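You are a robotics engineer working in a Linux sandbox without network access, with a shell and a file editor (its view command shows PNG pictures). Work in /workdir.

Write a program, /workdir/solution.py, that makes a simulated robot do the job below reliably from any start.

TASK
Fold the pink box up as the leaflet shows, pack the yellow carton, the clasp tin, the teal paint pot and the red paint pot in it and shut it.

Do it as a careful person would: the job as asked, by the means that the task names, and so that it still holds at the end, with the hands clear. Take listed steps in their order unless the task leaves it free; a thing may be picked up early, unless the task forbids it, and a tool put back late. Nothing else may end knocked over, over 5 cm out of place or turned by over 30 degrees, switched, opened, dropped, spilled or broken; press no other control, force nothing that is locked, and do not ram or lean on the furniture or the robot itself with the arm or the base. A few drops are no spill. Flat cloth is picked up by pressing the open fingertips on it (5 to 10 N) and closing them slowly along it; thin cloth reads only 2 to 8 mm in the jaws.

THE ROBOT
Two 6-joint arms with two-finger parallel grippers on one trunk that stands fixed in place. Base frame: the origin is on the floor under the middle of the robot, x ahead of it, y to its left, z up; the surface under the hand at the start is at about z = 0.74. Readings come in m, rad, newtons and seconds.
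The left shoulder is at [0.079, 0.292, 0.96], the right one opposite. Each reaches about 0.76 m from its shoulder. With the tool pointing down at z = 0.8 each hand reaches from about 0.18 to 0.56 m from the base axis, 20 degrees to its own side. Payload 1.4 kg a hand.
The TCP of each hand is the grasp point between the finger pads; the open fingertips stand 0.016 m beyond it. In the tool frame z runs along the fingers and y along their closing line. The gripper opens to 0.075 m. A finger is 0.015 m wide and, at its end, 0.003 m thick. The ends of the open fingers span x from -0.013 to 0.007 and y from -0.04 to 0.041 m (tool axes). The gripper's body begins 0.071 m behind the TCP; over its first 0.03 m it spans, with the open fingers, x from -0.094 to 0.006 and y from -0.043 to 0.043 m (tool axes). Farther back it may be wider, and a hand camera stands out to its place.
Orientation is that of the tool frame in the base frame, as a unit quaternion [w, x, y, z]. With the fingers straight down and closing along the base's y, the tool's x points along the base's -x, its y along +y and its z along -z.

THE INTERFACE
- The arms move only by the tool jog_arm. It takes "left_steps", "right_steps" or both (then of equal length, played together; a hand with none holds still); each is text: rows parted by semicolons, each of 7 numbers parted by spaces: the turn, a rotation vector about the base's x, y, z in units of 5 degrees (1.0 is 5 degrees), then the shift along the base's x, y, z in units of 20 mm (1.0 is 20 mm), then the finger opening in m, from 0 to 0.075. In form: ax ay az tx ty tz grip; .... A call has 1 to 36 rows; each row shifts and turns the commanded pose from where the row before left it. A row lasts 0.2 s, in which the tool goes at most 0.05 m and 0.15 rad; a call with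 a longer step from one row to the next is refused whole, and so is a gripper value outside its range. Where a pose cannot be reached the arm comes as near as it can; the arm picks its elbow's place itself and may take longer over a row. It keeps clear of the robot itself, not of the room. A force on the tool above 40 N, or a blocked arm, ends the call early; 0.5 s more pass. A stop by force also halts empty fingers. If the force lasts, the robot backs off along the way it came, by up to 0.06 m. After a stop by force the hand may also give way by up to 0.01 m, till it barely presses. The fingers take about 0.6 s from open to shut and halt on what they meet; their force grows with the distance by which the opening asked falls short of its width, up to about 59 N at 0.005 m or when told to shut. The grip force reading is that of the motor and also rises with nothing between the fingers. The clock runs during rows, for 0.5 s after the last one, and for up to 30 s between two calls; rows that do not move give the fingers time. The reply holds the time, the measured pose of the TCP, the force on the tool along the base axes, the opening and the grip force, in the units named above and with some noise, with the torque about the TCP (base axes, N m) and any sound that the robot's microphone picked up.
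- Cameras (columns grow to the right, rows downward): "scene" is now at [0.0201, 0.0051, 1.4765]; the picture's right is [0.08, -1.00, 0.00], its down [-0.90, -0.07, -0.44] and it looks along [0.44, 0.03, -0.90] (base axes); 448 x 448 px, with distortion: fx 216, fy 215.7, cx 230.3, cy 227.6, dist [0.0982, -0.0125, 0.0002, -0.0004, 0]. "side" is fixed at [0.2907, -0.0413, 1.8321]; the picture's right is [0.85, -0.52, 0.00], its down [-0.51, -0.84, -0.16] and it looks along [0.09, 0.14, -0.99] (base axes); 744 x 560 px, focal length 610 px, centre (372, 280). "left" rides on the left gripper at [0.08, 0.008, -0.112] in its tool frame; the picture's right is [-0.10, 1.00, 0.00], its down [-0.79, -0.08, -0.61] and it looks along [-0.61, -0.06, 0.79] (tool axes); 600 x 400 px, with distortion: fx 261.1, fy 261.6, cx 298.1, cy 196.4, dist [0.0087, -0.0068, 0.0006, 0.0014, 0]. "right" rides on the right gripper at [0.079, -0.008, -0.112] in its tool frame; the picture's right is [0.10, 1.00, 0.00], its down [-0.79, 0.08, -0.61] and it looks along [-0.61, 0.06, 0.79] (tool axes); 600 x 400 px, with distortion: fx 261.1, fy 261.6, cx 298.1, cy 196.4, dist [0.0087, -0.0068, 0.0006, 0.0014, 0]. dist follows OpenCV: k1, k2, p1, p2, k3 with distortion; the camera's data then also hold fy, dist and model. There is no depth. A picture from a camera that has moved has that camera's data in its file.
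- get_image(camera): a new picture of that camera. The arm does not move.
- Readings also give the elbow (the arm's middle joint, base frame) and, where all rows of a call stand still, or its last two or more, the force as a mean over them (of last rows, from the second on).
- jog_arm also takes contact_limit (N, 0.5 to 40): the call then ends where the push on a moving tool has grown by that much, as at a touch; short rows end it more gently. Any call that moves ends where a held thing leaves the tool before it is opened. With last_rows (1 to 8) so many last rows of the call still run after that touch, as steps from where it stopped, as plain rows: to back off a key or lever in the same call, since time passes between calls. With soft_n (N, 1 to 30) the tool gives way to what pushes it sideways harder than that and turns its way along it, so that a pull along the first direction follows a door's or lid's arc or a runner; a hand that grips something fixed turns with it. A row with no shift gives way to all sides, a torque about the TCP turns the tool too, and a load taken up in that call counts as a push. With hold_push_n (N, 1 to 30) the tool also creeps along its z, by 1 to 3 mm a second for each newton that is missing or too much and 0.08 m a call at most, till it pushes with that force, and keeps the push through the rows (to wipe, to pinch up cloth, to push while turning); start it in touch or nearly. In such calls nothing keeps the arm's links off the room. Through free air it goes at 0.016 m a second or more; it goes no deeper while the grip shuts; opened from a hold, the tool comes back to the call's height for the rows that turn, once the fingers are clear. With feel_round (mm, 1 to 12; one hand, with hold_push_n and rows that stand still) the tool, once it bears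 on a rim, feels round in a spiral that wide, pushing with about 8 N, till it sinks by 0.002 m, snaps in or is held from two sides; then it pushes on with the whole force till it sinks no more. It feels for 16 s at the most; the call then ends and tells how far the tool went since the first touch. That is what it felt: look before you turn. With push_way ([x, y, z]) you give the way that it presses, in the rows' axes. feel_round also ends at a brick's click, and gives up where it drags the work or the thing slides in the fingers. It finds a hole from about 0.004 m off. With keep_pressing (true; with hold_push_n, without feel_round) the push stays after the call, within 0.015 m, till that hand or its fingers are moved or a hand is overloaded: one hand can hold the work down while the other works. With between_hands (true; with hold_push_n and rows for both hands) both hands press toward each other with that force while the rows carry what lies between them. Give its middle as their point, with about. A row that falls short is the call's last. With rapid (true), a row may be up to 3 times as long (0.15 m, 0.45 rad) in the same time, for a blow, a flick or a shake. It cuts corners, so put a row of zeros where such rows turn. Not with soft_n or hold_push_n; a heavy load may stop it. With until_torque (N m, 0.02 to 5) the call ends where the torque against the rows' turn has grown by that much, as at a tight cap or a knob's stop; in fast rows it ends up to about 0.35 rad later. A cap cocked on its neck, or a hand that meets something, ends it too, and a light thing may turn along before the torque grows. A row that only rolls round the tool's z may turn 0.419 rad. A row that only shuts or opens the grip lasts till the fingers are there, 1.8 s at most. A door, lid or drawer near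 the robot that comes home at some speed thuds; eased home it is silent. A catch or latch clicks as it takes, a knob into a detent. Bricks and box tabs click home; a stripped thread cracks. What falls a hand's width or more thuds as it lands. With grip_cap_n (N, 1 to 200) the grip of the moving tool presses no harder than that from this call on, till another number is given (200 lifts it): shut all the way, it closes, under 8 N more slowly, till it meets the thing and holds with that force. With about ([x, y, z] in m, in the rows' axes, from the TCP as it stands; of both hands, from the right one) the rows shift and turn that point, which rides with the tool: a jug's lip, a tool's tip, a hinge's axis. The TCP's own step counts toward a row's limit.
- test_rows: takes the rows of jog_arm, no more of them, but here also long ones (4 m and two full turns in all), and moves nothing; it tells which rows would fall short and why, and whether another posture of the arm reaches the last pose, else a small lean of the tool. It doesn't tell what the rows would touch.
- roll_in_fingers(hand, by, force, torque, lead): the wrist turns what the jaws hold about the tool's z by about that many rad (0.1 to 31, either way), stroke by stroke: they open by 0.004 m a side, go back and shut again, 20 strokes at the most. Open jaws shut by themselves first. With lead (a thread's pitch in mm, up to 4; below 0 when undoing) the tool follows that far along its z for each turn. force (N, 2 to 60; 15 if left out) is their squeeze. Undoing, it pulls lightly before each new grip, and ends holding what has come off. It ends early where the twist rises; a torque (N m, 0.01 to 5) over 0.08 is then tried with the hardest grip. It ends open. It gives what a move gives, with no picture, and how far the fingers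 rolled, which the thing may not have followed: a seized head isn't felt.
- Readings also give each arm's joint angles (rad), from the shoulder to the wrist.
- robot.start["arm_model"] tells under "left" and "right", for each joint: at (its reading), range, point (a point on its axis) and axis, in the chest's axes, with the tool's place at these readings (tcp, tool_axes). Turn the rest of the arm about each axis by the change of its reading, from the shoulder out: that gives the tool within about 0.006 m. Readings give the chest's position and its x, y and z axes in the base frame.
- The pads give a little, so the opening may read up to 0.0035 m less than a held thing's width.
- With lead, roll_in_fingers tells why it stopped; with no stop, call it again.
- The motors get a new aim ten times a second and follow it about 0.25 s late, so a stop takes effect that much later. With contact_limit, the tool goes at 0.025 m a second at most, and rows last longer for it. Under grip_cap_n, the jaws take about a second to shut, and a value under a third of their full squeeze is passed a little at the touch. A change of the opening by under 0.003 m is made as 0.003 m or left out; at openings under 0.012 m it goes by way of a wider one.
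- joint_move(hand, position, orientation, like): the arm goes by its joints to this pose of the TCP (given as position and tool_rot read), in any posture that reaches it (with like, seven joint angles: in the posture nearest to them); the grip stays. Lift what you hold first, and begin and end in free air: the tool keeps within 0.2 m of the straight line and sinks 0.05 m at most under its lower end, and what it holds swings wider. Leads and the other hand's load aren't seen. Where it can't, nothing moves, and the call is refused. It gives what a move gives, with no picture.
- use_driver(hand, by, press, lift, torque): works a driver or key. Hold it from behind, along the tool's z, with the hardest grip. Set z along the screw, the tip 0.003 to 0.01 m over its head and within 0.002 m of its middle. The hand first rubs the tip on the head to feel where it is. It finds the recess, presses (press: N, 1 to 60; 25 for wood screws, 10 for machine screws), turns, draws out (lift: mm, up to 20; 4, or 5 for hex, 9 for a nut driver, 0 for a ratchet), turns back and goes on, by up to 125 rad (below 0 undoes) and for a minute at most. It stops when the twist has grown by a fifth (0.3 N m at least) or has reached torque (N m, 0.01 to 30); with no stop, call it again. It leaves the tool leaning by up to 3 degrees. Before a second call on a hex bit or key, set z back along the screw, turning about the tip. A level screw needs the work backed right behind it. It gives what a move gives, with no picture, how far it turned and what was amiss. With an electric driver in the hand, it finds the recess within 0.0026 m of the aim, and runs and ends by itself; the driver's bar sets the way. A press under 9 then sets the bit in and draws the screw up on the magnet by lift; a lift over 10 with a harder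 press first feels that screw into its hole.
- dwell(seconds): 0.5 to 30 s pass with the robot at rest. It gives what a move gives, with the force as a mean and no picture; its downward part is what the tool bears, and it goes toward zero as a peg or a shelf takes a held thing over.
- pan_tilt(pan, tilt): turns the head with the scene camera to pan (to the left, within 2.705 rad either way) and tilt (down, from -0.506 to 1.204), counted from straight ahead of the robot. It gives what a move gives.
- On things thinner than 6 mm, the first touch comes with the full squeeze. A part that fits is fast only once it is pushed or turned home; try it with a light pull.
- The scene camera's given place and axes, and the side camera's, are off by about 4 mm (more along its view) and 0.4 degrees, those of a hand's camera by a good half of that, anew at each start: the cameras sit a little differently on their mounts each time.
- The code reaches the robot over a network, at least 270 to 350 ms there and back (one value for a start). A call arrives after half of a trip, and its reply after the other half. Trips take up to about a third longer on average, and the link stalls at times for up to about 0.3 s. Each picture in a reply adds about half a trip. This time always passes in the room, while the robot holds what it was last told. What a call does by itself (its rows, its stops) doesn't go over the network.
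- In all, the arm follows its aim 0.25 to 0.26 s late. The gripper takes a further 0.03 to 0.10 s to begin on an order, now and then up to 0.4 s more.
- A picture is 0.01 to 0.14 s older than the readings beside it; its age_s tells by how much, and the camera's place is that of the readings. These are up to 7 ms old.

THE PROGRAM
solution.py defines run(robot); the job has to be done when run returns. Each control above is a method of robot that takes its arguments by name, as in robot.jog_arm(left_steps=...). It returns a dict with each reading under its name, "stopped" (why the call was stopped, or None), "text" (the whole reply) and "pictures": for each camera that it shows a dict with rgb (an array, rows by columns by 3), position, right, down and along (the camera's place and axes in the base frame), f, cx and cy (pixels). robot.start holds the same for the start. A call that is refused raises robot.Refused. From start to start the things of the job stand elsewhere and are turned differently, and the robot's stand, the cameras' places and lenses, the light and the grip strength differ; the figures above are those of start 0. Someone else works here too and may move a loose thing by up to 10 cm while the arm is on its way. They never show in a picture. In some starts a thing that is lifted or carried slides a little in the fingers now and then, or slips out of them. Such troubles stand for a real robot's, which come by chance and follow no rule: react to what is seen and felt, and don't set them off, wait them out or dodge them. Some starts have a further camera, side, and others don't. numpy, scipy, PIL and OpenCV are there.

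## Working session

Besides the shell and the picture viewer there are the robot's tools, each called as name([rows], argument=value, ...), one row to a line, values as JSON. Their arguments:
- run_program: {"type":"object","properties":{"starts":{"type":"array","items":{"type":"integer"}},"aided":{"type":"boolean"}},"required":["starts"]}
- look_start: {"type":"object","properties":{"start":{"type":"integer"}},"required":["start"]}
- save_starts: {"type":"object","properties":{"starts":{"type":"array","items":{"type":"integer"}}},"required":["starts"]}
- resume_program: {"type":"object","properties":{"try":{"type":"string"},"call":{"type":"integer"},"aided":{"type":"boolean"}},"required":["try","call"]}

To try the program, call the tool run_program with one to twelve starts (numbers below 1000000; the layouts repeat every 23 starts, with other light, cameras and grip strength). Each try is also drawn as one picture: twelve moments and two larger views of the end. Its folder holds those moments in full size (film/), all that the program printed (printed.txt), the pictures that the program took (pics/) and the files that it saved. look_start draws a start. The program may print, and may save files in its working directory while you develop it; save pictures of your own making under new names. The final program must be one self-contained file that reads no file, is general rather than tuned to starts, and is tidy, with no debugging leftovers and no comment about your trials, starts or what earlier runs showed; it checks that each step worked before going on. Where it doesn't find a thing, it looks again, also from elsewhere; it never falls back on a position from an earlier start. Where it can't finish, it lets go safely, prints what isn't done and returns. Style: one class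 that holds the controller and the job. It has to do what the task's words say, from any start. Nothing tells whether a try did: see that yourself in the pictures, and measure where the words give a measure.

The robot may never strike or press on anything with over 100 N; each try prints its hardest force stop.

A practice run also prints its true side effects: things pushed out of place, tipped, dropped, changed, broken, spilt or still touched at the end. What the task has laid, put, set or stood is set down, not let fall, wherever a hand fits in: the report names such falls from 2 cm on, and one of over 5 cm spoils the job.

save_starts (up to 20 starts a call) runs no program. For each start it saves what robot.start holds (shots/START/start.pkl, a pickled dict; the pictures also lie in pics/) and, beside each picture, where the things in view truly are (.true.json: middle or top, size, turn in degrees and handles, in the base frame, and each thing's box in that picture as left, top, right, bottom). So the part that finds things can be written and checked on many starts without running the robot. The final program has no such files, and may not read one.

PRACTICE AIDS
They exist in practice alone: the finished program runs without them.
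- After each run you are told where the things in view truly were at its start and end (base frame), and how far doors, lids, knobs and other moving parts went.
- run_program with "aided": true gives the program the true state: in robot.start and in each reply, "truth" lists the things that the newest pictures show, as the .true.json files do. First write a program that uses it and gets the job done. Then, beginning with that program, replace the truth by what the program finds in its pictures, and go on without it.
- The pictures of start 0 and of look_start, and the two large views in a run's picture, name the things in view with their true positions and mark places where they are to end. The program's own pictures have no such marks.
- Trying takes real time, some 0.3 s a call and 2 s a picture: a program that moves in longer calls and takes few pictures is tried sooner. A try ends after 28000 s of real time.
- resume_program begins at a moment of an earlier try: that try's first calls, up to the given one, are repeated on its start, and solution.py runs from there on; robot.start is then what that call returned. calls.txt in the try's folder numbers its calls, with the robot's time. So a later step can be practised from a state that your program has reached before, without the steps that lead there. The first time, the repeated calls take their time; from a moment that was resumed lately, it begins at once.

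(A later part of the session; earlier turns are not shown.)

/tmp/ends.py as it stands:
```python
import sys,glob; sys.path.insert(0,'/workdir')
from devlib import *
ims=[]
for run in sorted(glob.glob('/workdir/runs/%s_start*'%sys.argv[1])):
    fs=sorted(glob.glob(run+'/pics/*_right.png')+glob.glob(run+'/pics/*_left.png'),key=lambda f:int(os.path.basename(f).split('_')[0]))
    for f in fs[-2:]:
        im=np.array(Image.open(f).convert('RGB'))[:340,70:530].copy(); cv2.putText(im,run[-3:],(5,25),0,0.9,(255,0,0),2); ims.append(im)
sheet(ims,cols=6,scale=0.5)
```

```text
truly, at the start (base frame, m): pink box middle [0.438, -0.089, 0.741], turned -101.0 degrees; yellow carton middle [0.438, -0.274, 0.753], turned -158.0 degrees; pink box inside top [0.44, -0.089, 0.743], turned -101.0 degrees; clasp tin middle [0.557, -0.315, 0.751], turned -36.0 degrees; teal paint pot middle [0.574, 0.114, 0.756], turned 104.0 degrees; red paint pot middle [0.61, 0.053, 0.756], turned 150.0 degrees; price tag middle [0.425, 0.42, 0.765], turned -90.0 degrees; pink clay dish middle [0.34, 0.464, 0.751], turned -90.0 degrees; card holder middle [0.425, 0.42, 0.747], turned -90.0 degrees; stepped side panel middle [0.55, 0.458, 0.854], turned -90.0 degrees; green clay dish middle [0.34, 0.376, 0.751], turned -90.0 degrees; green cat key ring middle [0.33, 0.587, 0.773], turned -90.0 degrees; blue bear key ring middle [0.39, 0.587, 0.773], turned -90.0 degrees; stepped side panel middle [0.55, 0.382, 0.854], turned -90.0 degrees; panel holder middle [0.55, 0.42, 0.752], turned -90.0 degrees; key ring holder middle [0.36, 0.68, 0.747], turned -90.0 degrees
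truly, at the end (base frame, m): pink box middle [0.404, 0.029, 0.741], turned 180.0 degrees; yellow carton middle [0.377, 0.008, 0.756], turned 179.0 degrees; pink box inside top [0.404, 0.027, 0.743], turned 180.0 degrees; clasp tin middle [0.445, 0.009, 0.754], turned -36.0 degrees; teal paint pot middle [0.434, 0.06, 0.759], turned 44.0 degrees; red paint pot middle [0.373, 0.06, 0.759], turned 90.0 degrees; green clay dish middle [0.34, 0.376, 0.751], turned -90.0 degrees; pink box right front ear middle [0.346, 0.098, 0.764], turned to 89.6 degrees (shut 90.0, open 0.0); pink box wall top middle [0.404, 0.097, 0.787], turned to 80.3 degrees (shut 90.0, open 0.0); price tag middle [0.425, 0.42, 0.765], turned -90.0 degrees; pink clay dish middle [0.34, 0.464, 0.751], turned -90.0 degrees; pink box front wall middle [0.404, 0.101, 0.764], turned to 89.4 degrees (shut 90.0, open 0.0); pink box inner wall middle [0.404, 0.094, 0.765], turned to 98.6 degrees (shut 90.0, open 0.0); pink box lid flap middle [0.404, 0.09, 0.762], turned to 86.9 degrees (shut 90.0, open 0.0); card holder middle [0.425, 0.42, 0.747], turned -90.0 degrees; pink box right side middle [0.317, 0.029, 0.764], turned to 89.5 degrees (shut 90.0, open 0.0)
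truly, parts that move: pink box right front ear turns from 90 (shut) to 0 (open) degrees: -0 at the start, -37.4 to 149.5 on the way, 89.6 at the end; pink box right side turns from 90 (shut) to 0 (open) degrees: 0 at the start, 0 to 149.5 on the way, 89.5 at the end; pink box inner wall turns from 90 (shut) to 0 (open) degrees: 0 at the start, 0 to 101.3 on the way, 98.6 at the end; pink box wall top turns from 90 (shut) to 0 (open) degrees: -0 at the start, -0 to 98.3 on the way, 80.3 at the end; pink box front wall turns from 90 (shut) to 0 (open) degrees: -0 at the start, -0 to 90.7 on the way, 89.4 at the end; pink box left front ear turns from 90 (shut) to 0 (open) degrees: -0 at the start, -13.4 to 148.3 on the way, 89.6 at the end; pink box left side turns from 90 (shut) to 0 (open) degrees: 0 at the start, -0.1 to 141.2 on the way, 89.7 at the end; pink box back wall turns from 90 (shut) to 0 (open) degrees: -0 at the start, -0 to 90.6 on the way, 89.7 at the end
The box is folded, packed and shut.

start 205: the program ran to its end; ended at 876 s after 459 calls; force stops 0; side effects: none; picture: runs/109_start205/film.png
truly, at the start (base frame, m): pink box middle [0.36, -0.1, 0.741], turned -54.0 degrees; yellow carton middle [0.644, -0.253, 0.753], turned 62.0 degrees; pink box inside top [0.361, -0.099, 0.743], turned -54.0 degrees; clasp tin middle [0.316, -0.311, 0.751], turned 44.0 degrees; teal paint pot middle [0.26, 0.159, 0.756], turned -152.0 degrees; red paint pot middle [0.509, 0.193, 0.756], turned 75.0 degrees; pink box right front ear middle [0.346, -0.246, 0.741], turned to -0.0 degrees (shut 90.0, open 0.0); pink box front wall middle [0.284, -0.156, 0.741], turned to -0.0 degrees (shut 90.0, open 0.0); pink box wall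 top middle [0.263, -0.171, 0.741], turned to -0.0 degrees (shut 90.0, open 0.0); pink box inner wall middle [0.243, -0.187, 0.741], turned to -0.0 degrees (shut 90.0, open 0.0); pink box right side middle [0.425, -0.189, 0.741], turned to 0.0 degrees (shut 90.0, open 0.0); price tag middle [0.375, 0.42, 0.765], turned -90.0 degrees; pink clay dish middle [0.29, 0.464, 0.751], turned -90.0 degrees; green clay dish middle [0.29, 0.376, 0.751], turned -90.0 degrees; pink box left front ear middle [0.218, -0.07, 0.741], turned to -0.0 degrees (shut 90.0, open 0.0); stepped side panel middle [0.5, 0.458, 0.854], turned -90.0 degrees
truly, at the end (base frame, m): pink box middle [0.397, 0.035, 0.741], turned 180.0 degrees; yellow carton middle [0.371, 0.015, 0.756], turned 0.0 degrees; pink box inside top [0.397, 0.033, 0.743], turned 180.0 degrees; clasp tin middle [0.44, 0.016, 0.754], turned -1.0 degrees; teal paint pot middle [0.429, 0.066, 0.759], turned -170.0 degrees; red paint pot middle [0.366, 0.065, 0.759], turned 1.0 degrees; green clay dish middle [0.29, 0.376, 0.751], turned -90.0 degrees; price tag middle [0.375, 0.42, 0.765], turned -90.0 degrees; pink box right front ear middle [0.339, 0.103, 0.764], turned to 89.6 degrees (shut 90.0, open 0.0); pink clay dish middle [0.29, 0.464, 0.751], turned -90.0 degrees; pink box wall top middle [0.397, 0.103, 0.787], turned to 79.9 degrees (shut 90.0, open 0.0); card holder middle [0.375, 0.42, 0.747], turned -90.0 degrees; stepped side panel middle [0.5, 0.382, 0.854], turned -90.0 degrees; pink box front wall middle [0.397, 0.106, 0.764], turned to 89.5 degrees (shut 90.0, open 0.0); pink box inner wall middle [0.397, 0.099, 0.766], turned to 99.1 degrees (shut 90.0, open 0.0); pink box lid flap middle [0.397, 0.095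, 0.763], turned to 86.0 degrees (shut 90.0, open 0.0)
truly, parts that move: pink box right front ear turns from 90 (shut) to 0 (open) degrees: -0 at the start, -40.1 to 148.7 on the way, 89.6 at the end; pink box front wall turns from 90 (shut) to 0 (open) degrees: -0 at the start, -0 to 90.7 on the way, 89.5 at the end; pink box wall top turns from 90 (shut) to 0 (open) degrees: -0 at the start, -0 to 98.4 on the way, 79.9 at the end; pink box inner wall turns from 90 (shut) to 0 (open) degrees: -0 at the start, -0 to 101.1 on the way, 99.1 at the end; pink box right side turns from 90 (shut) to 0 (open) degrees: 0 at the start, 0 to 150.4 on the way, 89.5 at the end; pink box left front ear turns from 90 (shut) to 0 (open) degrees: -0 at the start, -17.8 to 151 on the way, 89.6 at the end; pink box left lid wing turns from 90 (shut) to 0 (open) degrees: 0 at the start, -0.1 to 172 on the way, 99.5 at the end; pink box left back ear turns from 90 (shut) to 0 (open) degrees: 0 at the start, -17.7 to 167.4 on the way, 89.5 at the end
The box is folded, packed and shut.

start 206: the program ran to its end; ended at 851 s after 428 calls; force stops 0; side effects: none; picture: runs/109_start206/film.png
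truly, at the start (base frame, m): pink box middle [0.387, -0.064, 0.741], turned -96.0 degrees; yellow carton middle [0.344, -0.337, 0.753], turned 98.0 degrees; pink box inside top [0.389, -0.064, 0.743], turned -96.0 degrees; clasp tin middle [0.594, -0.331, 0.751], turned -149.0 degrees; teal paint pot middle [0.314, 0.225, 0.756], turned -138.0 degrees; red paint pot middle [0.442, 0.177, 0.756], turned 129.0 degrees; pink box left front ear middle [0.301, 0.054, 0.741], turned to -0.0 degrees (shut 90.0, open 0.0); pink box right side middle [0.376, -0.172, 0.741], turned to 0.0 degrees (shut 90.0, open 0.0); pink box right front ear middle [0.28, -0.163, 0.741], turned to -0.0 degrees (shut 90.0, open 0.0); pink box inner wall middle [0.242, -0.05, 0.741], turned to 0.0 degrees (shut 90.0, open 0.0); pink box wall top middle [0.267, -0.052, 0.741], turned to -0.0 degrees (shut 90.0, open 0.0); pink box front wall middle [0.293, -0.054, 0.741], turned to -0.0 degrees (shut 90.0, open 0.0); pink box right back ear middle [0.47, -0.181, 0.741], turned to 0.0 degrees (shut 90.0, open 0.0); pink box left side middle [0.398, 0.045, 0.741], turned to 0.0 degrees (shut 90.0, open 0.0); pink box back wall middle [0.481, -0.073, 0.741], turned to -0.0 degrees (shut 90.0, open 0.0); pink box right lid wing middle [0.563, -0.18, 0.741], turned to 0.0 degrees (shut 90.0, open 0.0)
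truly, at the end (base frame, m): pink box middle [0.397, 0.035, 0.741], turned -180.0 degrees; yellow carton middle [0.371, 0.014, 0.756], turned -180.0 degrees; pink box inside top [0.397, 0.033, 0.743], turned -180.0 degrees; clasp tin middle [0.441, 0.014, 0.754], turned -148.0 degrees; teal paint pot middle [0.429, 0.067, 0.759], turned 177.0 degrees; red paint pot middle [0.365, 0.064, 0.759], turned 55.0 degrees; green clay dish middle [0.29, 0.326, 0.751], turned -90.0 degrees; price tag middle [0.375, 0.37, 0.765], turned -90.0 degrees; pink clay dish middle [0.29, 0.414, 0.751], turned -90.0 degrees; card holder middle [0.375, 0.37, 0.747], turned -90.0 degrees; stepped side panel middle [0.5, 0.332, 0.854], turned -90.0 degrees; pink box right front ear middle [0.338, 0.103, 0.764], turned to 89.6 degrees (shut 90.0, open 0.0); pink box wall top middle [0.396, 0.103, 0.787], turned to 80.3 degrees (shut 90.0, open 0.0); stepped side panel middle [0.5, 0.408, 0.854], turned -90.0 degrees; pink box front wall middle [0.396, 0.107, 0.764], turned to 89.4 degrees (shut 90.0, open 0.0); pink box inner wall middle [0.396, 0.099, 0.765], turned to 98.6 degrees (shut 90.0, open 0.0)
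truly, parts that move: pink box left front ear turns from 90 (shut) to 0 (open) degrees: -0 at the start, -12 to 150.1 on the way, 89.6 at the end; pink box right side turns from 90 (shut) to 0 (open) degrees: 0 at the start, 0 to 148.5 on the way, 89.5 at the end; pink box right front ear turns from 90 (shut) to 0 (open) degrees: -0 at the start, -33.6 to 148.7 on the way, 89.6 at the end; pink box inner wall turns from 90 (shut) to 0 (open) degrees: 0 at the start, 0 to 101.2 on the way, 98.6 at the end; pink box wall top turns from 90 (shut) to 0 (open) degrees: -0 at the start, -0.1 to 98.2 on the way, 80.3 at the end; pink box front wall turns from 90 (shut) to 0 (open) degrees: -0 at the start, -0 to 90.7 on the way, 89.4 at the end; pink box right back ear turns from 90 (shut) to 0 (open) degrees: 0 at the start, -33.6 to 163.9 on the way, 89.5 at the end; pink box left side turns from 90 (shut) to 0 (open) degrees: 0 at the start, -0.1 to 141.4 on the way, 90.1 at the end
The box is folded, packed and shut.

start 207: the program ran to its end; ended at 983 s after 537 calls; force stops 0; side effects: none; picture: runs/109_start207/film.png
truly, at the start (base frame, m): pink box middle [0.428, 0.017, 0.741], turned -59.0 degrees; yellow carton middle [0.317, -0.244, 0.753], turned -25.0 degrees; pink box inside top [0.429, 0.018, 0.743], turned -59.0 degrees; clasp tin middle [0.495, -0.202, 0.751], turned -50.0 degrees; teal paint pot middle [0.39, 0.206, 0.756], turned -142.0 degrees; red paint pot middle [0.271, 0.267, 0.756], turned 106.0 degrees; pink box left front ear middle [0.289, 0.061, 0.741], turned to -0.0 degrees (shut 90.0, open 0.0); pink box left side middle [0.372, 0.111, 0.741], turned to 0.0 degrees (shut 90.0, open 0.0); pink box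 inner wall middle [0.303, -0.058, 0.741], turned to 0.0 degrees (shut 90.0, open 0.0); pink box wall top middle [0.325, -0.045, 0.741], turned to -0.0 degrees (shut 90.0, open 0.0); pink box right front ear middle [0.401, -0.126, 0.741], turned to -0.0 degrees (shut 90.0, open 0.0); pink box front wall middle [0.347, -0.032, 0.741], turned to -0.0 degrees (shut 90.0, open 0.0); pink box left back ear middle [0.453, 0.158, 0.741], turned to 0.0 degrees (shut 90.0, open 0.0); pink box back wall middle [0.509, 0.065, 0.741], turned to -0.0 degrees (shut 90.0, open 0.0); pink box right side middle [0.484, -0.077, 0.741], turned to 0.0 degrees (shut 90.0, open 0.0); pink box left lid wing middle [0.537, 0.197, 0.741], turned to 0.0 degrees (shut 90.0, open 0.0)
truly, at the end (base frame, m): pink box middle [0.403, 0.077, 0.741], turned 180.0 degrees; yellow carton middle [0.377, 0.057, 0.756], turned 1.0 degrees; pink box inside top [0.403, 0.076, 0.743], turned 180.0 degrees; clasp tin middle [0.45, 0.058, 0.754], turned -65.0 degrees; teal paint pot middle [0.438, 0.111, 0.759], turned 143.0 degrees; red paint pot middle [0.373, 0.112, 0.759], turned 75.0 degrees; pink box right front ear middle [0.344, 0.146, 0.764], turned to 89.6 degrees (shut 90.0, open 0.0); pink box wall top middle [0.403, 0.146, 0.787], turned to 81.4 degrees (shut 90.0, open 0.0); green clay dish middle [0.29, 0.426, 0.751], turned -90.0 degrees; pink box front wall middle [0.403, 0.149, 0.764], turned to 89.4 degrees (shut 90.0, open 0.0); pink box inner wall middle [0.403, 0.142, 0.765], turned to 97.6 degrees (shut 90.0, open 0.0); pink box lid flap middle [0.403, 0.138, 0.762], turned to 84.4 degrees (shut 90.0, open 0.0); pink box right side middle [0.316, 0.077, 0.764], turned to 89.6 degrees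 (shut 90.0, open 0.0); pink box right lid wing middle [0.323, 0.073, 0.766], turned to 99.5 degrees (shut 90.0, open 0.0); price tag middle [0.375, 0.47, 0.765], turned -90.0 degrees; stepped side panel middle [0.5, 0.432, 0.854], turned -90.0 degrees
truly, parts that move: pink box left front ear turns from 90 (shut) to 0 (open) degrees: -0 at the start, -18.8 to 150.8 on the way, 89.6 at the end; pink box left side turns from 90 (shut) to 0 (open) degrees: 0 at the start, 0 to 143.5 on the way, 90.4 at the end; pink box inner wall turns from 90 (shut) to 0 (open) degrees: 0 at the start, 0 to 110.1 on the way, 97.6 at the end; pink box wall top turns from 90 (shut) to 0 (open) degrees: -0 at the start, -0 to 98.7 on the way, 81.4 at the end; pink box right front ear turns from 90 (shut) to 0 (open) degrees: -0 at the start, -32.4 to 150 on the way, 89.6 at the end; pink box front wall turns from 90 (shut) to 0 (open) degrees: -0 at the start, -0 to 90.7 on the way, 89.4 at the end; pink box left back ear turns from 90 (shut) to 0 (open) degrees: 0 at the start, -18.8 to 166.2 on the way, 89.4 at the end; pink box back wall turns from 90 (shut) to 0 (open) degrees: -0 at the start, -0 to 90.6 on the way, 87.5 at the end
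The box is folded, packed and shut.

start 208: the program ran to its end; ended at 1001 s after 513 calls; force stops 0; side effects: none; picture: runs/109_start208/film.png
truly, at the start (base frame, m): pink box middle [0.461, 0.035, 0.741], turned -91.0 degrees; yellow carton middle [0.366, -0.161, 0.753], turned -152.0 degrees; pink box inside top [0.462, 0.035, 0.743], turned -91.0 degrees; clasp tin middle [0.68, -0.177, 0.751], turned 92.0 degrees; teal paint pot middle [0.405, 0.264, 0.756], turned -136.0 degrees; red paint pot middle [0.564, 0.198, 0.756], turned 179.0 degrees; pink box right front ear middle [0.361, -0.072, 0.741], turned to -0.0 degrees (shut 90.0, open 0.0); pink box right side middle [0.458, -0.074, 0.741], turned to 0.0 degrees (shut 90.0, open 0.0); pink box left front ear middle [0.367, 0.146, 0.741], turned to -0.0 degrees (shut 90.0, open 0.0); pink box inner wall middle [0.315, 0.039, 0.741], turned to 0.0 degrees (shut 90.0, open 0.0); pink box wall top middle [0.341, 0.038, 0.741], turned to -0.0 degrees (shut 90.0, open 0.0); pink box front wall middle [0.367, 0.037, 0.741], turned to -0.0 degrees (shut 90.0, open 0.0); pink box right back ear middle [0.552, -0.076, 0.741], turned to 0.0 degrees (shut 90.0, open 0.0); pink box left side middle [0.464, 0.144, 0.741], turned to 0.0 degrees (shut 90.0, open 0.0); pink box back wall middle [0.555, 0.032, 0.741], turned to -0.0 degrees (shut 90.0, open 0.0); pink box left back ear middle [0.557, 0.141, 0.741], turned to 0.0 degrees (shut 90.0, open 0.0)
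truly, at the end (base frame, m): pink box middle [0.394, 0.106, 0.741], turned -180.0 degrees; yellow carton middle [0.372, 0.092, 0.756], turned -179.0 degrees; pink box inside top [0.394, 0.105, 0.743], turned -180.0 degrees; clasp tin middle [0.442, 0.087, 0.754], turned 78.0 degrees; red paint pot middle [0.367, 0.138, 0.759], turned 103.0 degrees; pink box right front ear middle [0.336, 0.175, 0.764], turned to 89.6 degrees (shut 90.0, open 0.0); pink box wall top middle [0.394, 0.175, 0.787], turned to 81.8 degrees (shut 90.0, open 0.0); pink box front wall middle [0.394, 0.178, 0.764], turned to 89.4 degrees (shut 90.0, open 0.0); pink box inner wall middle [0.394, 0.171, 0.765], turned to 97.2 degrees (shut 90.0, open 0.0); pink box right side middle [0.308, 0.106, 0.764], turned to 89.6 degrees (shut 90.0, open 0.0); pink box right lid wing middle [0.315, 0.101, 0.767], turned to 100.2 degrees (shut 90.0, open 0.0); pink box lid flap middle [0.394, 0.166, 0.763], turned to 84.9 degrees (shut 90.0, open 0.0); pink box lid middle [0.394, 0.099, 0.784], turned to 94.7 degrees (shut 90.0, open 0.0); green clay dish middle [0.34, 0.476, 0.751], turned -90.0 degrees; pink box left front ear middle [0.452, 0.175, 0.764], turned to 89.6 degrees (shut 90.0, open 0.0); pink box right back ear middle [0.333, 0.038, 0.764], turned to 89.5 degrees (shut 90.0, open 0.0)
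truly, parts that move: pink box right front ear turns from 90 (shut) to 0 (open) degrees: -0 at the start, -55.4 to 147.1 on the way, 89.6 at the end; pink box right side turns from 90 (shut) to 0 (open) degrees: 0 at the start, 0 to 154.2 on the way, 89.6 at the end; pink box left front ear turns from 90 (shut) to 0 (open) degrees: -0 at the start, -14.9 to 152.1 on the way, 89.6 at the end; pink box inner wall turns from 90 (shut) to 0 (open) degrees: 0 at the start, 0 to 109.1 on the way, 97.2 at the end; pink box wall top turns from 90 (shut) to 0 (open) degrees: -0 at the start, -0 to 98.2 on the way, 81.8 at the end; pink box front wall turns from 90 (shut) to 0 (open) degrees: -0 at the start, -0 to 90.8 on the way, 89.4 at the end; pink box right back ear turns from 90 (shut) to 0 (open) degrees: 0 at the start, -55.4 to 162.2 on the way, 89.5 at the end; pink box left side turns from 90 (shut) to 0 (open) degrees: 0 at the start, 0 to 142.1 on the way, 89.6 at the end
The box is folded, packed and shut.

start 209: the program ran to its end; ended at 1003 s after 508 calls; force stops 0; side effects: none; picture: runs/109_start209/film.png
truly, at the start (base frame, m): pink box middle [0.422, -0.108, 0.741], turned -71.0 degrees; yellow carton middle [0.358, -0.302, 0.753], turned 151.0 degrees; pink box inside top [0.423, -0.108, 0.743], turned -71.0 degrees; clasp tin middle [0.526, -0.367, 0.751], turned -172.0 degrees; teal paint pot middle [0.354, 0.064, 0.756], turned 128.0 degrees; red paint pot middle [0.516, 0.096, 0.756], turned -149.0 degrees; pink clay dish middle [0.29, 0.414, 0.751], turned -90.0 degrees; price tag middle [0.375, 0.37, 0.765], turned -90.0 degrees; green clay dish middle [0.29, 0.326, 0.751], turned -90.0 degrees; card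 holder middle [0.375, 0.37, 0.747], turned -90.0 degrees; green cat key ring middle [0.28, 0.537, 0.773], turned -90.0 degrees; blue bear key ring middle [0.34, 0.537, 0.773], turned -90.0 degrees; stepped side panel middle [0.5, 0.408, 0.854], turned -90.0 degrees; stepped side panel middle [0.5, 0.332, 0.854], turned -90.0 degrees; pink box right front ear middle [0.365, -0.242, 0.741], turned to -0.0 degrees (shut 90.0, open 0.0); panel holder middle [0.5, 0.37, 0.752], turned -90.0 degrees
truly, at the end (base frame, m): pink box middle [0.404, 0.038, 0.741], turned 180.0 degrees; yellow carton middle [0.376, 0.021, 0.756], turned 180.0 degrees; pink box inside top [0.404, 0.037, 0.743], turned 180.0 degrees; clasp tin middle [0.444, 0.02, 0.754], turned -157.0 degrees; teal paint pot middle [0.437, 0.069, 0.759], turned 99.0 degrees; red paint pot middle [0.373, 0.068, 0.759], turned 153.0 degrees; green clay dish middle [0.29, 0.326, 0.751], turned -90.0 degrees; price tag middle [0.375, 0.37, 0.765], turned -90.0 degrees; pink clay dish middle [0.29, 0.414, 0.751], turned -90.0 degrees; card holder middle [0.375, 0.37, 0.747], turned -90.0 degrees; stepped side panel middle [0.5, 0.332, 0.854], turned -90.0 degrees; pink box right front ear middle [0.346, 0.107, 0.764], turned to 89.6 degrees (shut 90.0, open 0.0); pink box wall top middle [0.404, 0.107, 0.787], turned to 82.0 degrees (shut 90.0, open 0.0); stepped side panel middle [0.5, 0.408, 0.854], turned -90.0 degrees; pink box front wall middle [0.404, 0.11, 0.764], turned to 89.4 degrees (shut 90.0, open 0.0); pink box inner wall middle [0.404, 0.103, 0.765], turned to 97.0 degrees (shut 90.0, open 0.0)
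truly, parts that move: pink box right front ear turns from 90 (shut) to 0 (open) degrees: -0 at the start, -46.9 to 150.4 on the way, 89.6 at the end; pink box inner wall turns from 90 (shut) to 0 (open) degrees: 0 at the start, 0 to 109.6 on the way, 97 at the end; pink box wall top turns from 90 (shut) to 0 (open) degrees: -0 at the start, -0 to 98.3 on the way, 82 at the end; pink box front wall turns from 90 (shut) to 0 (open) degrees: -0 at the start, -0 to 90.8 on the way, 89.4 at the end; pink box left side turns from 90 (shut) to 0 (open) degrees: 0 at the start, 0 to 144.8 on the way, 89.6 at the end; pink box left back ear turns from 90 (shut) to 0 (open) degrees: 0 at the start, -22.3 to 163.1 on the way, 89.4 at the end; pink box left front ear turns from 90 (shut) to 0 (open) degrees: -0 at the start, -22.4 to 152.1 on the way, 89.6 at the end; pink box left lid wing turns from 90 (shut) to 0 (open) degrees: 0 at the start, -0.1 to 172 on the way, 99.5 at the end
The box is folded, packed and shut.

start 210: the program ran to its end; ended at 987 s after 513 calls; force stops 0; side effects: none; picture: runs/109_start210/film.png
truly, at the start (base frame, m): pink box middle [0.363, 0.109, 0.741], turned -77.0 degrees; yellow carton middle [0.327, -0.183, 0.753], turned -67.0 degrees; pink box inside top [0.365, 0.11, 0.743], turned -77.0 degrees; clasp tin middle [0.424, -0.08, 0.751], turned -44.0 degrees; teal paint pot middle [0.538, 0.335, 0.756], turned -155.0 degrees; red paint pot middle [0.379, 0.368, 0.756], turned 161.0 degrees; pink box right front ear middle [0.293, -0.018, 0.741], turned to -0.0 degrees (shut 90.0, open 0.0); pink box wall top middle [0.246, 0.083, 0.741], turned to -0.0 degrees (shut 90.0, open 0.0); pink box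 right side middle [0.387, 0.003, 0.741], turned to 0.0 degrees (shut 90.0, open 0.0); pink box inner wall middle [0.221, 0.077, 0.741], turned to -0.0 degrees (shut 90.0, open 0.0); pink box front wall middle [0.271, 0.089, 0.741], turned to -0.0 degrees (shut 90.0, open 0.0); pink box left side middle [0.339, 0.216, 0.741], turned to 0.0 degrees (shut 90.0, open 0.0); pink box left front ear middle [0.245, 0.195, 0.741], turned to -0.0 degrees (shut 90.0, open 0.0); pink box left back ear middle [0.431, 0.236, 0.741], turned to 0.0 degrees (shut 90.0, open 0.0); pink box right back ear middle [0.479, 0.024, 0.741], turned to 0.0 degrees (shut 90.0, open 0.0); pink box back wall middle [0.455, 0.13, 0.741], turned to -0.0 degrees (shut 90.0, open 0.0)
truly, at the end (base frame, m): pink box middle [0.39, 0.104, 0.741], turned 179.0 degrees; yellow carton middle [0.363, 0.084, 0.756], turned 0.0 degrees; pink box inside top [0.39, 0.102, 0.743], turned 179.0 degrees; clasp tin middle [0.43, 0.085, 0.754], turned -99.0 degrees; teal paint pot middle [0.423, 0.137, 0.759], turned 115.0 degrees; red paint pot middle [0.362, 0.134, 0.759], turned 56.0 degrees; pink box wall top middle [0.39, 0.172, 0.787], turned to 83.5 degrees (shut 90.0, open 0.0); pink box front wall middle [0.39, 0.175, 0.764], turned to 89.4 degrees (shut 90.0, open 0.0); pink box right side middle [0.303, 0.105, 0.764], turned to 89.5 degrees (shut 90.0, open 0.0); pink box inner wall middle [0.39, 0.168, 0.765], turned to 95.5 degrees (shut 90.0, open 0.0); pink box right lid wing middle [0.31, 0.1, 0.768], turned to 99.6 degrees (shut 90.0, open 0.0); pink box lid flap middle [0.39, 0.164, 0.764], turned to 85.2 degrees (shut 90.0, open 0.0); pink box lid middle [0.39, 0.097, 0.784], turned to 94.5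 degrees (shut 90.0, open 0.0); green clay dish middle [0.29, 0.476, 0.751], turned -90.0 degrees; pink box left front ear middle [0.448, 0.171, 0.764], turned to 89.6 degrees (shut 90.0, open 0.0); pink box right back ear middle [0.328, 0.036, 0.764], turned to 89.4 degrees (shut 90.0, open 0.0)
truly, parts that move: pink box right front ear turns from 90 (shut) to 0 (open) degrees: -0 at the start, -57.2 to 142.5 on the way, 89.6 at the end; pink box wall top turns from 90 (shut) to 0 (open) degrees: -0 at the start, -0 to 98.2 on the way, 83.5 at the end; pink box right side turns from 90 (shut) to 0 (open) degrees: 0 at the start, -0.2 to 154.7 on the way, 89.5 at the end; pink box inner wall turns from 90 (shut) to 0 (open) degrees: -0 at the start, -0 to 109.4 on the way, 95.5 at the end; pink box front wall turns from 90 (shut) to 0 (open) degrees: -0 at the start, -0 to 90.8 on the way, 89.4 at the end; pink box left side turns from 90 (shut) to 0 (open) degrees: 0 at the start, 0 to 144.4 on the way, 89.7 at the end; pink box left front ear turns from 90 (shut) to 0 (open) degrees: -0 at the start, -21 to 151.4 on the way, 89.6 at the end; pink box left back ear turns from 90 (shut) to 0 (open) degrees: 0 at the start, -21 to 165.6 on the way, 89.4 at the end
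The box is folded, packed and shut.

start 211: the program ran to its end; ended at 1066 s after 554 calls; force stops 0; side effects: none; picture: runs/109_start211/film.png
truly, at the start (base frame, m): pink box middle [0.548, 0.127, 0.741], turned 77.0 degrees; yellow carton middle [0.392, -0.309, 0.753], turned 87.0 degrees; pink box inside top [0.546, 0.127, 0.743], turned 77.0 degrees; clasp tin middle [0.321, -0.142, 0.751], turned -121.0 degrees; teal paint pot middle [0.286, 0.299, 0.756], turned 28.0 degrees; red paint pot middle [0.439, -0.088, 0.756], turned 172.0 degrees; pink box lid middle [0.369, 0.167, 0.741], turned to 0.0 degrees (shut 90.0, open 0.0); pink box lid flap middle [0.287, 0.186, 0.741], turned to 0.0 degrees (shut 90.0, open 0.0); pink box left lid wing middle [0.345, 0.071, 0.741], turned to 0.0 degrees (shut 90.0, open 0.0); pink box back wall middle [0.456, 0.148, 0.741], turned to -0.0 degrees (shut 90.0, open 0.0); pink box right lid wing middle [0.388, 0.264, 0.741], turned to 0.0 degrees (shut 90.0, open 0.0); pink box left back ear middle [0.433, 0.041, 0.741], turned to 0.0 degrees (shut 90.0, open 0.0); pink box right back ear middle [0.48, 0.254, 0.741], turned to 0.0 degrees (shut 90.0, open 0.0); pink box left side middle [0.524, 0.02, 0.741], turned to 0.0 degrees (shut 90.0, open 0.0); pink box right side middle [0.572, 0.233, 0.741], turned to 0.0 degrees (shut 90.0, open 0.0); stepped side panel middle [0.5, 0.432, 0.854], turned -90.0 degrees
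truly, at the end (base frame, m): pink box middle [0.395, 0.058, 0.741], turned -180.0 degrees; pink box inside top [0.395, 0.057, 0.743], turned -180.0 degrees; clasp tin middle [0.439, 0.04, 0.754], turned -135.0 degrees; teal paint pot middle [0.426, 0.087, 0.759], turned -122.0 degrees; red paint pot middle [0.361, 0.089, 0.759], turned 129.0 degrees; green clay dish middle [0.29, 0.426, 0.751], turned -90.0 degrees; pink box wall top middle [0.395, 0.127, 0.787], turned to 81.4 degrees (shut 90.0, open 0.0); pink box front wall middle [0.395, 0.13, 0.764], turned to 89.4 degrees (shut 90.0, open 0.0); pink box inner wall middle [0.395, 0.123, 0.765], turned to 97.6 degrees (shut 90.0, open 0.0); pink box lid flap middle [0.395, 0.119, 0.762], turned to 84.3 degrees (shut 90.0, open 0.0); pink box right side middle [0.309, 0.058, 0.764], turned to 89.6 degrees (shut 90.0, open 0.0); pink box right lid wing middle [0.316, 0.053, 0.766], turned to 99.9 degrees (shut 90.0, open 0.0); price tag middle [0.375, 0.47, 0.765], turned -90.0 degrees; stepped side panel middle [0.5, 0.432, 0.854], turned -90.0 degrees; card holder middle [0.375, 0.47, 0.747], turned -90.0 degrees; pink box lid middle [0.395, 0.051, 0.783], turned to 95.3 degrees (shut 90.0, open 0.0)
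truly, parts that move: pink box lid turns from 90 (shut) to 0 (open) degrees: 0 at the start, -0.6 to 95.3 on the way, 95.3 at the end; pink box lid flap turns from 90 (shut) to 0 (open) degrees: 0 at the start, 0 to 111 on the way, 84.3 at the end; pink box left lid wing turns from 90 (shut) to 0 (open) degrees: 0 at the start, -0.2 to 172 on the way, 99 at the end; pink box back wall turns from 90 (shut) to 0 (open) degrees: -0 at the start, -0.1 to 90.6 on the way, 87.5 at the end; pink box right lid wing turns from 90 (shut) to 0 (open) degrees: 0 at the start, 0 to 172 on the way, 99.9 at the end; pink box left back ear turns from 90 (shut) to 0 (open) degrees: 0 at the start, -17.4 to 167.3 on the way, 89.4 at the end; pink box right back ear turns from 90 (shut) to 0 (open) degrees: 0 at the start, -22.7 to 165.9 on the way, 89.8 at the end; pink box left side turns from 90 (shut) to 0 (open) degrees: 0 at the start, -0.1 to 143.5 on the way, 89.8 at the end
The box is folded, packed and shut.

start 217: the program ran to its end; ended at 990 s after 527 calls; force stops 0; side effects: none; picture: runs/109_start217/film.png
truly, at the start (base frame, m): pink box middle [0.364, 0.107, 0.741], turned -62.0 degrees; yellow carton middle [0.516, -0.107, 0.753], turned 5.0 degrees; pink box inside top [0.366, 0.108, 0.743], turned -62.0 degrees; clasp tin middle [0.355, -0.149, 0.751], turned 8.0 degrees; teal paint pot middle [0.207, 0.249, 0.756], turned 67.0 degrees; red paint pot middle [0.314, 0.336, 0.756], turned -92.0 degrees; pink box inner wall middle [0.236, 0.04, 0.741], turned to 0.0 degrees (shut 90.0, open 0.0); pink box wall top middle [0.258, 0.052, 0.741], turned to -0.0 degrees (shut 90.0, open 0.0); pink box right front ear middle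 [0.33, -0.034, 0.741], turned to -0.0 degrees (shut 90.0, open 0.0); pink box left side middle [0.314, 0.204, 0.741], turned to 0.0 degrees (shut 90.0, open 0.0); pink box front wall middle [0.281, 0.064, 0.741], turned to -0.0 degrees (shut 90.0, open 0.0); pink box left back ear middle [0.397, 0.247, 0.741], turned to 0.0 degrees (shut 90.0, open 0.0); pink box left front ear middle [0.228, 0.159, 0.741], turned to -0.0 degrees (shut 90.0, open 0.0); pink box right side middle [0.415, 0.011, 0.741], turned to 0.0 degrees (shut 90.0, open 0.0); pink box left lid wing middle [0.483, 0.282, 0.741], turned to 0.0 degrees (shut 90.0, open 0.0); pink box back wall middle [0.448, 0.151, 0.741], turned to -0.0 degrees (shut 90.0, open 0.0)
truly, at the end (base frame, m): pink box middle [0.4, 0.108, 0.741], turned -180.0 degrees; yellow carton middle [0.374, 0.089, 0.756], turned 0.0 degrees; pink box inside top [0.4, 0.106, 0.743], turned -180.0 degrees; clasp tin middle [0.443, 0.09, 0.754], turned -22.0 degrees; teal paint pot middle [0.434, 0.137, 0.759], turned 83.0 degrees; red paint pot middle [0.371, 0.136, 0.759], turned 136.0 degrees; pink box wall top middle [0.399, 0.177, 0.787], turned to 81.4 degrees (shut 90.0, open 0.0); pink box front wall middle [0.399, 0.18, 0.764], turned to 89.4 degrees (shut 90.0, open 0.0); pink box inner wall middle [0.399, 0.173, 0.765], turned to 97.6 degrees (shut 90.0, open 0.0); pink box right side middle [0.313, 0.107, 0.764], turned to 89.4 degrees (shut 90.0, open 0.0); pink box right lid wing middle [0.32, 0.104, 0.767], turned to 98.6 degrees (shut 90.0, open 0.0); pink box lid flap middle [0.399, 0.169, 0.763], turned to 87.6 degrees (shut 90.0, open 0.0); pink box lid middle [0.4, 0.103, 0.784], turned to 92.5 degrees (shut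 90.0, open 0.0); green clay dish middle [0.24, 0.476, 0.751], turned -90.0 degrees; stepped side panel middle [0.45, 0.482, 0.854], turned -90.0 degrees; pink box left front ear middle [0.457, 0.177, 0.764], turned to 89.6 degrees (shut 90.0, open 0.0)
truly, parts that move: pink box inner wall turns from 90 (shut) to 0 (open) degrees: 0 at the start, 0 to 109.6 on the way, 97.6 at the end; pink box wall top turns from 90 (shut) to 0 (open) degrees: -0 at the start, -0 to 98.3 on the way, 81.4 at the end; pink box right front ear turns from 90 (shut) to 0 (open) degrees: -0 at the start, -36.1 to 149 on the way, 89.6 at the end; pink box left side turns from 90 (shut) to 0 (open) degrees: 0 at the start, 0 to 148.3 on the way, 90.1 at the end; pink box front wall turns from 90 (shut) to 0 (open) degrees: -0 at the start, -0 to 90.7 on the way, 89.4 at the end; pink box left back ear turns from 90 (shut) to 0 (open) degrees: 0 at the start, -31.9 to 163 on the way, 89.5 at the end; pink box left front ear turns from 90 (shut) to 0 (open) degrees: -0 at the start, -31.9 to 150.9 on the way, 89.6 at the end; pink box right side turns from 90 (shut) to 0 (open) degrees: 0 at the start, -0.2 to 149.3 on the way, 89.4 at the end
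The box is folded, packed and shut.
```

```bash
cd /workdir && python /tmp/ends.py 109; cat runs/109_start*/printed.txt | sort | uniq -c; cmp solution.py runs/109_start217/solution.py && echo "solution.py is the tried file"; grep -n "open(\|pickle\|truth\|devlib\|\.note(\|^class \|^def run\|print(" solution.py; tail -5 solution.py
```

```text
     12 The box is folded, packed and shut.
solution.py is the tried file
116:class Stuck(Exception):
151:class BoxPacker:
1316:        bare |= self.distance(self.footprint()) < 18
1338:    def footprint(self):
1410:        odds *= np.maximum(self.distance(self.footprint()), self.distance(self.ground(cells) == 0)) > radius - 4
1570:        short = (thing.length / 2 - self.read_map(self.room(name, self.footprint()), goals)).clip(0)
1622:            print(f"Trouble: the {name} slipped or met something on its way")
1724:                self.put_aside(name, self.footprint())
1803:            print("Trouble:", trouble)
1813:        print("Not done: " + ", ".join(name for name, _ in left) if left else "The box is folded, packed and shut.")
1816:def run(robot):
        print("Not done: " + ", ".join(name for name, _ in left) if left else "The box is folded, packed and shut.")


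def run(robot):
    BoxPacker(robot).work()
```

View /workdir/v/m.png

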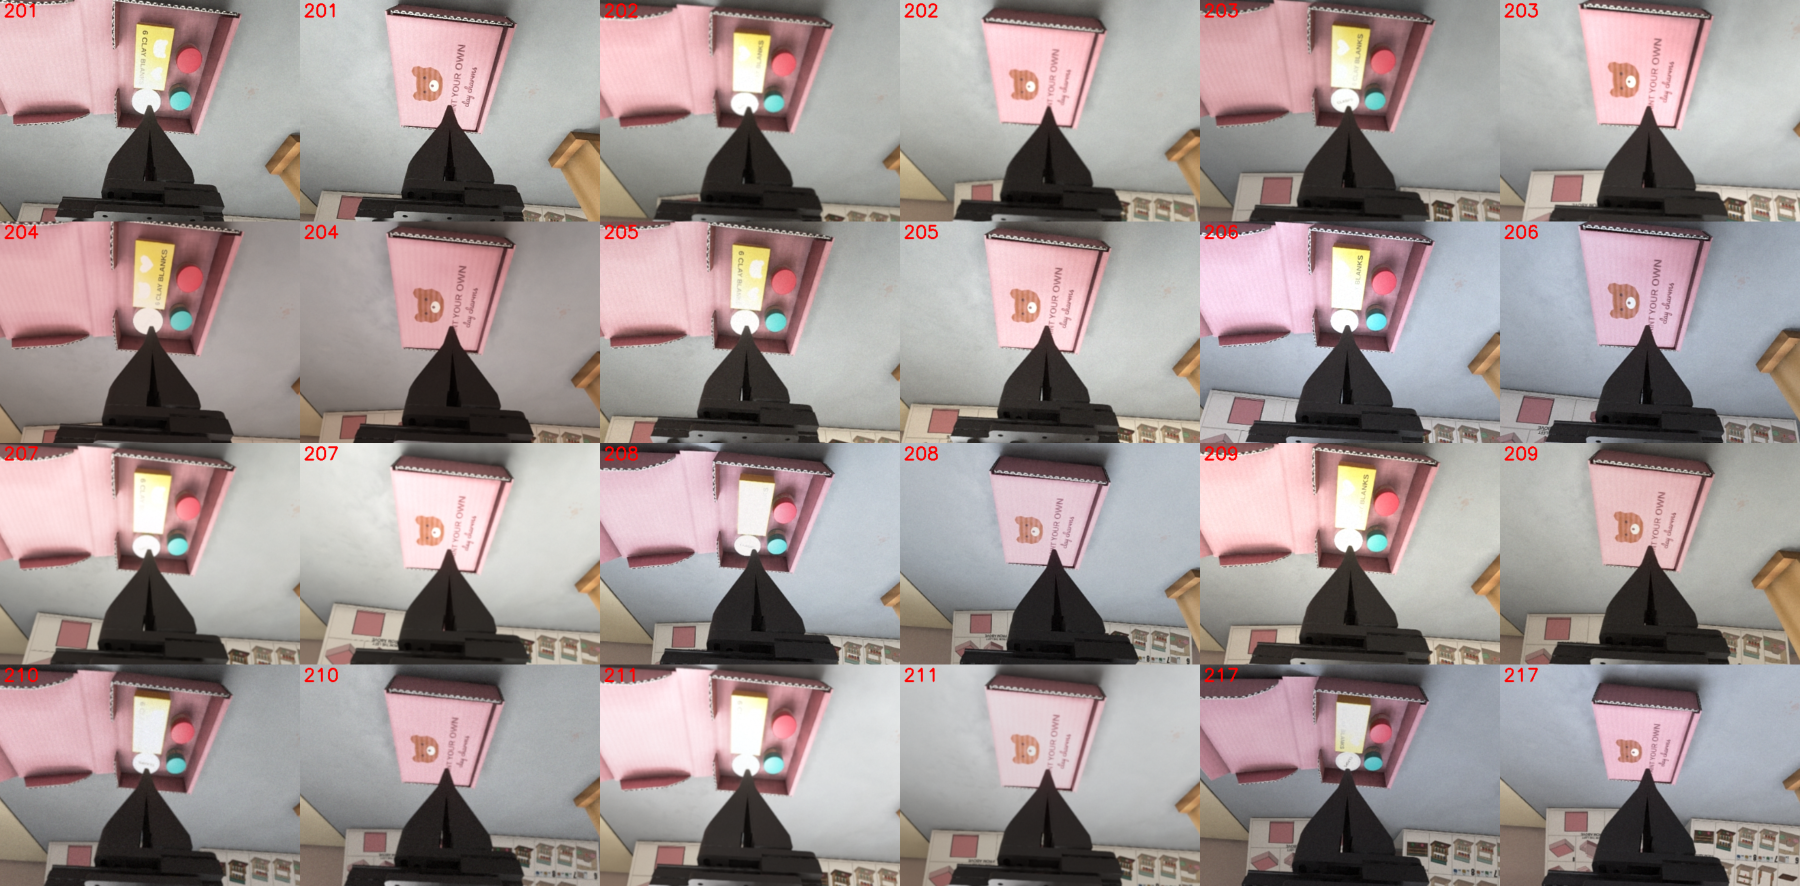

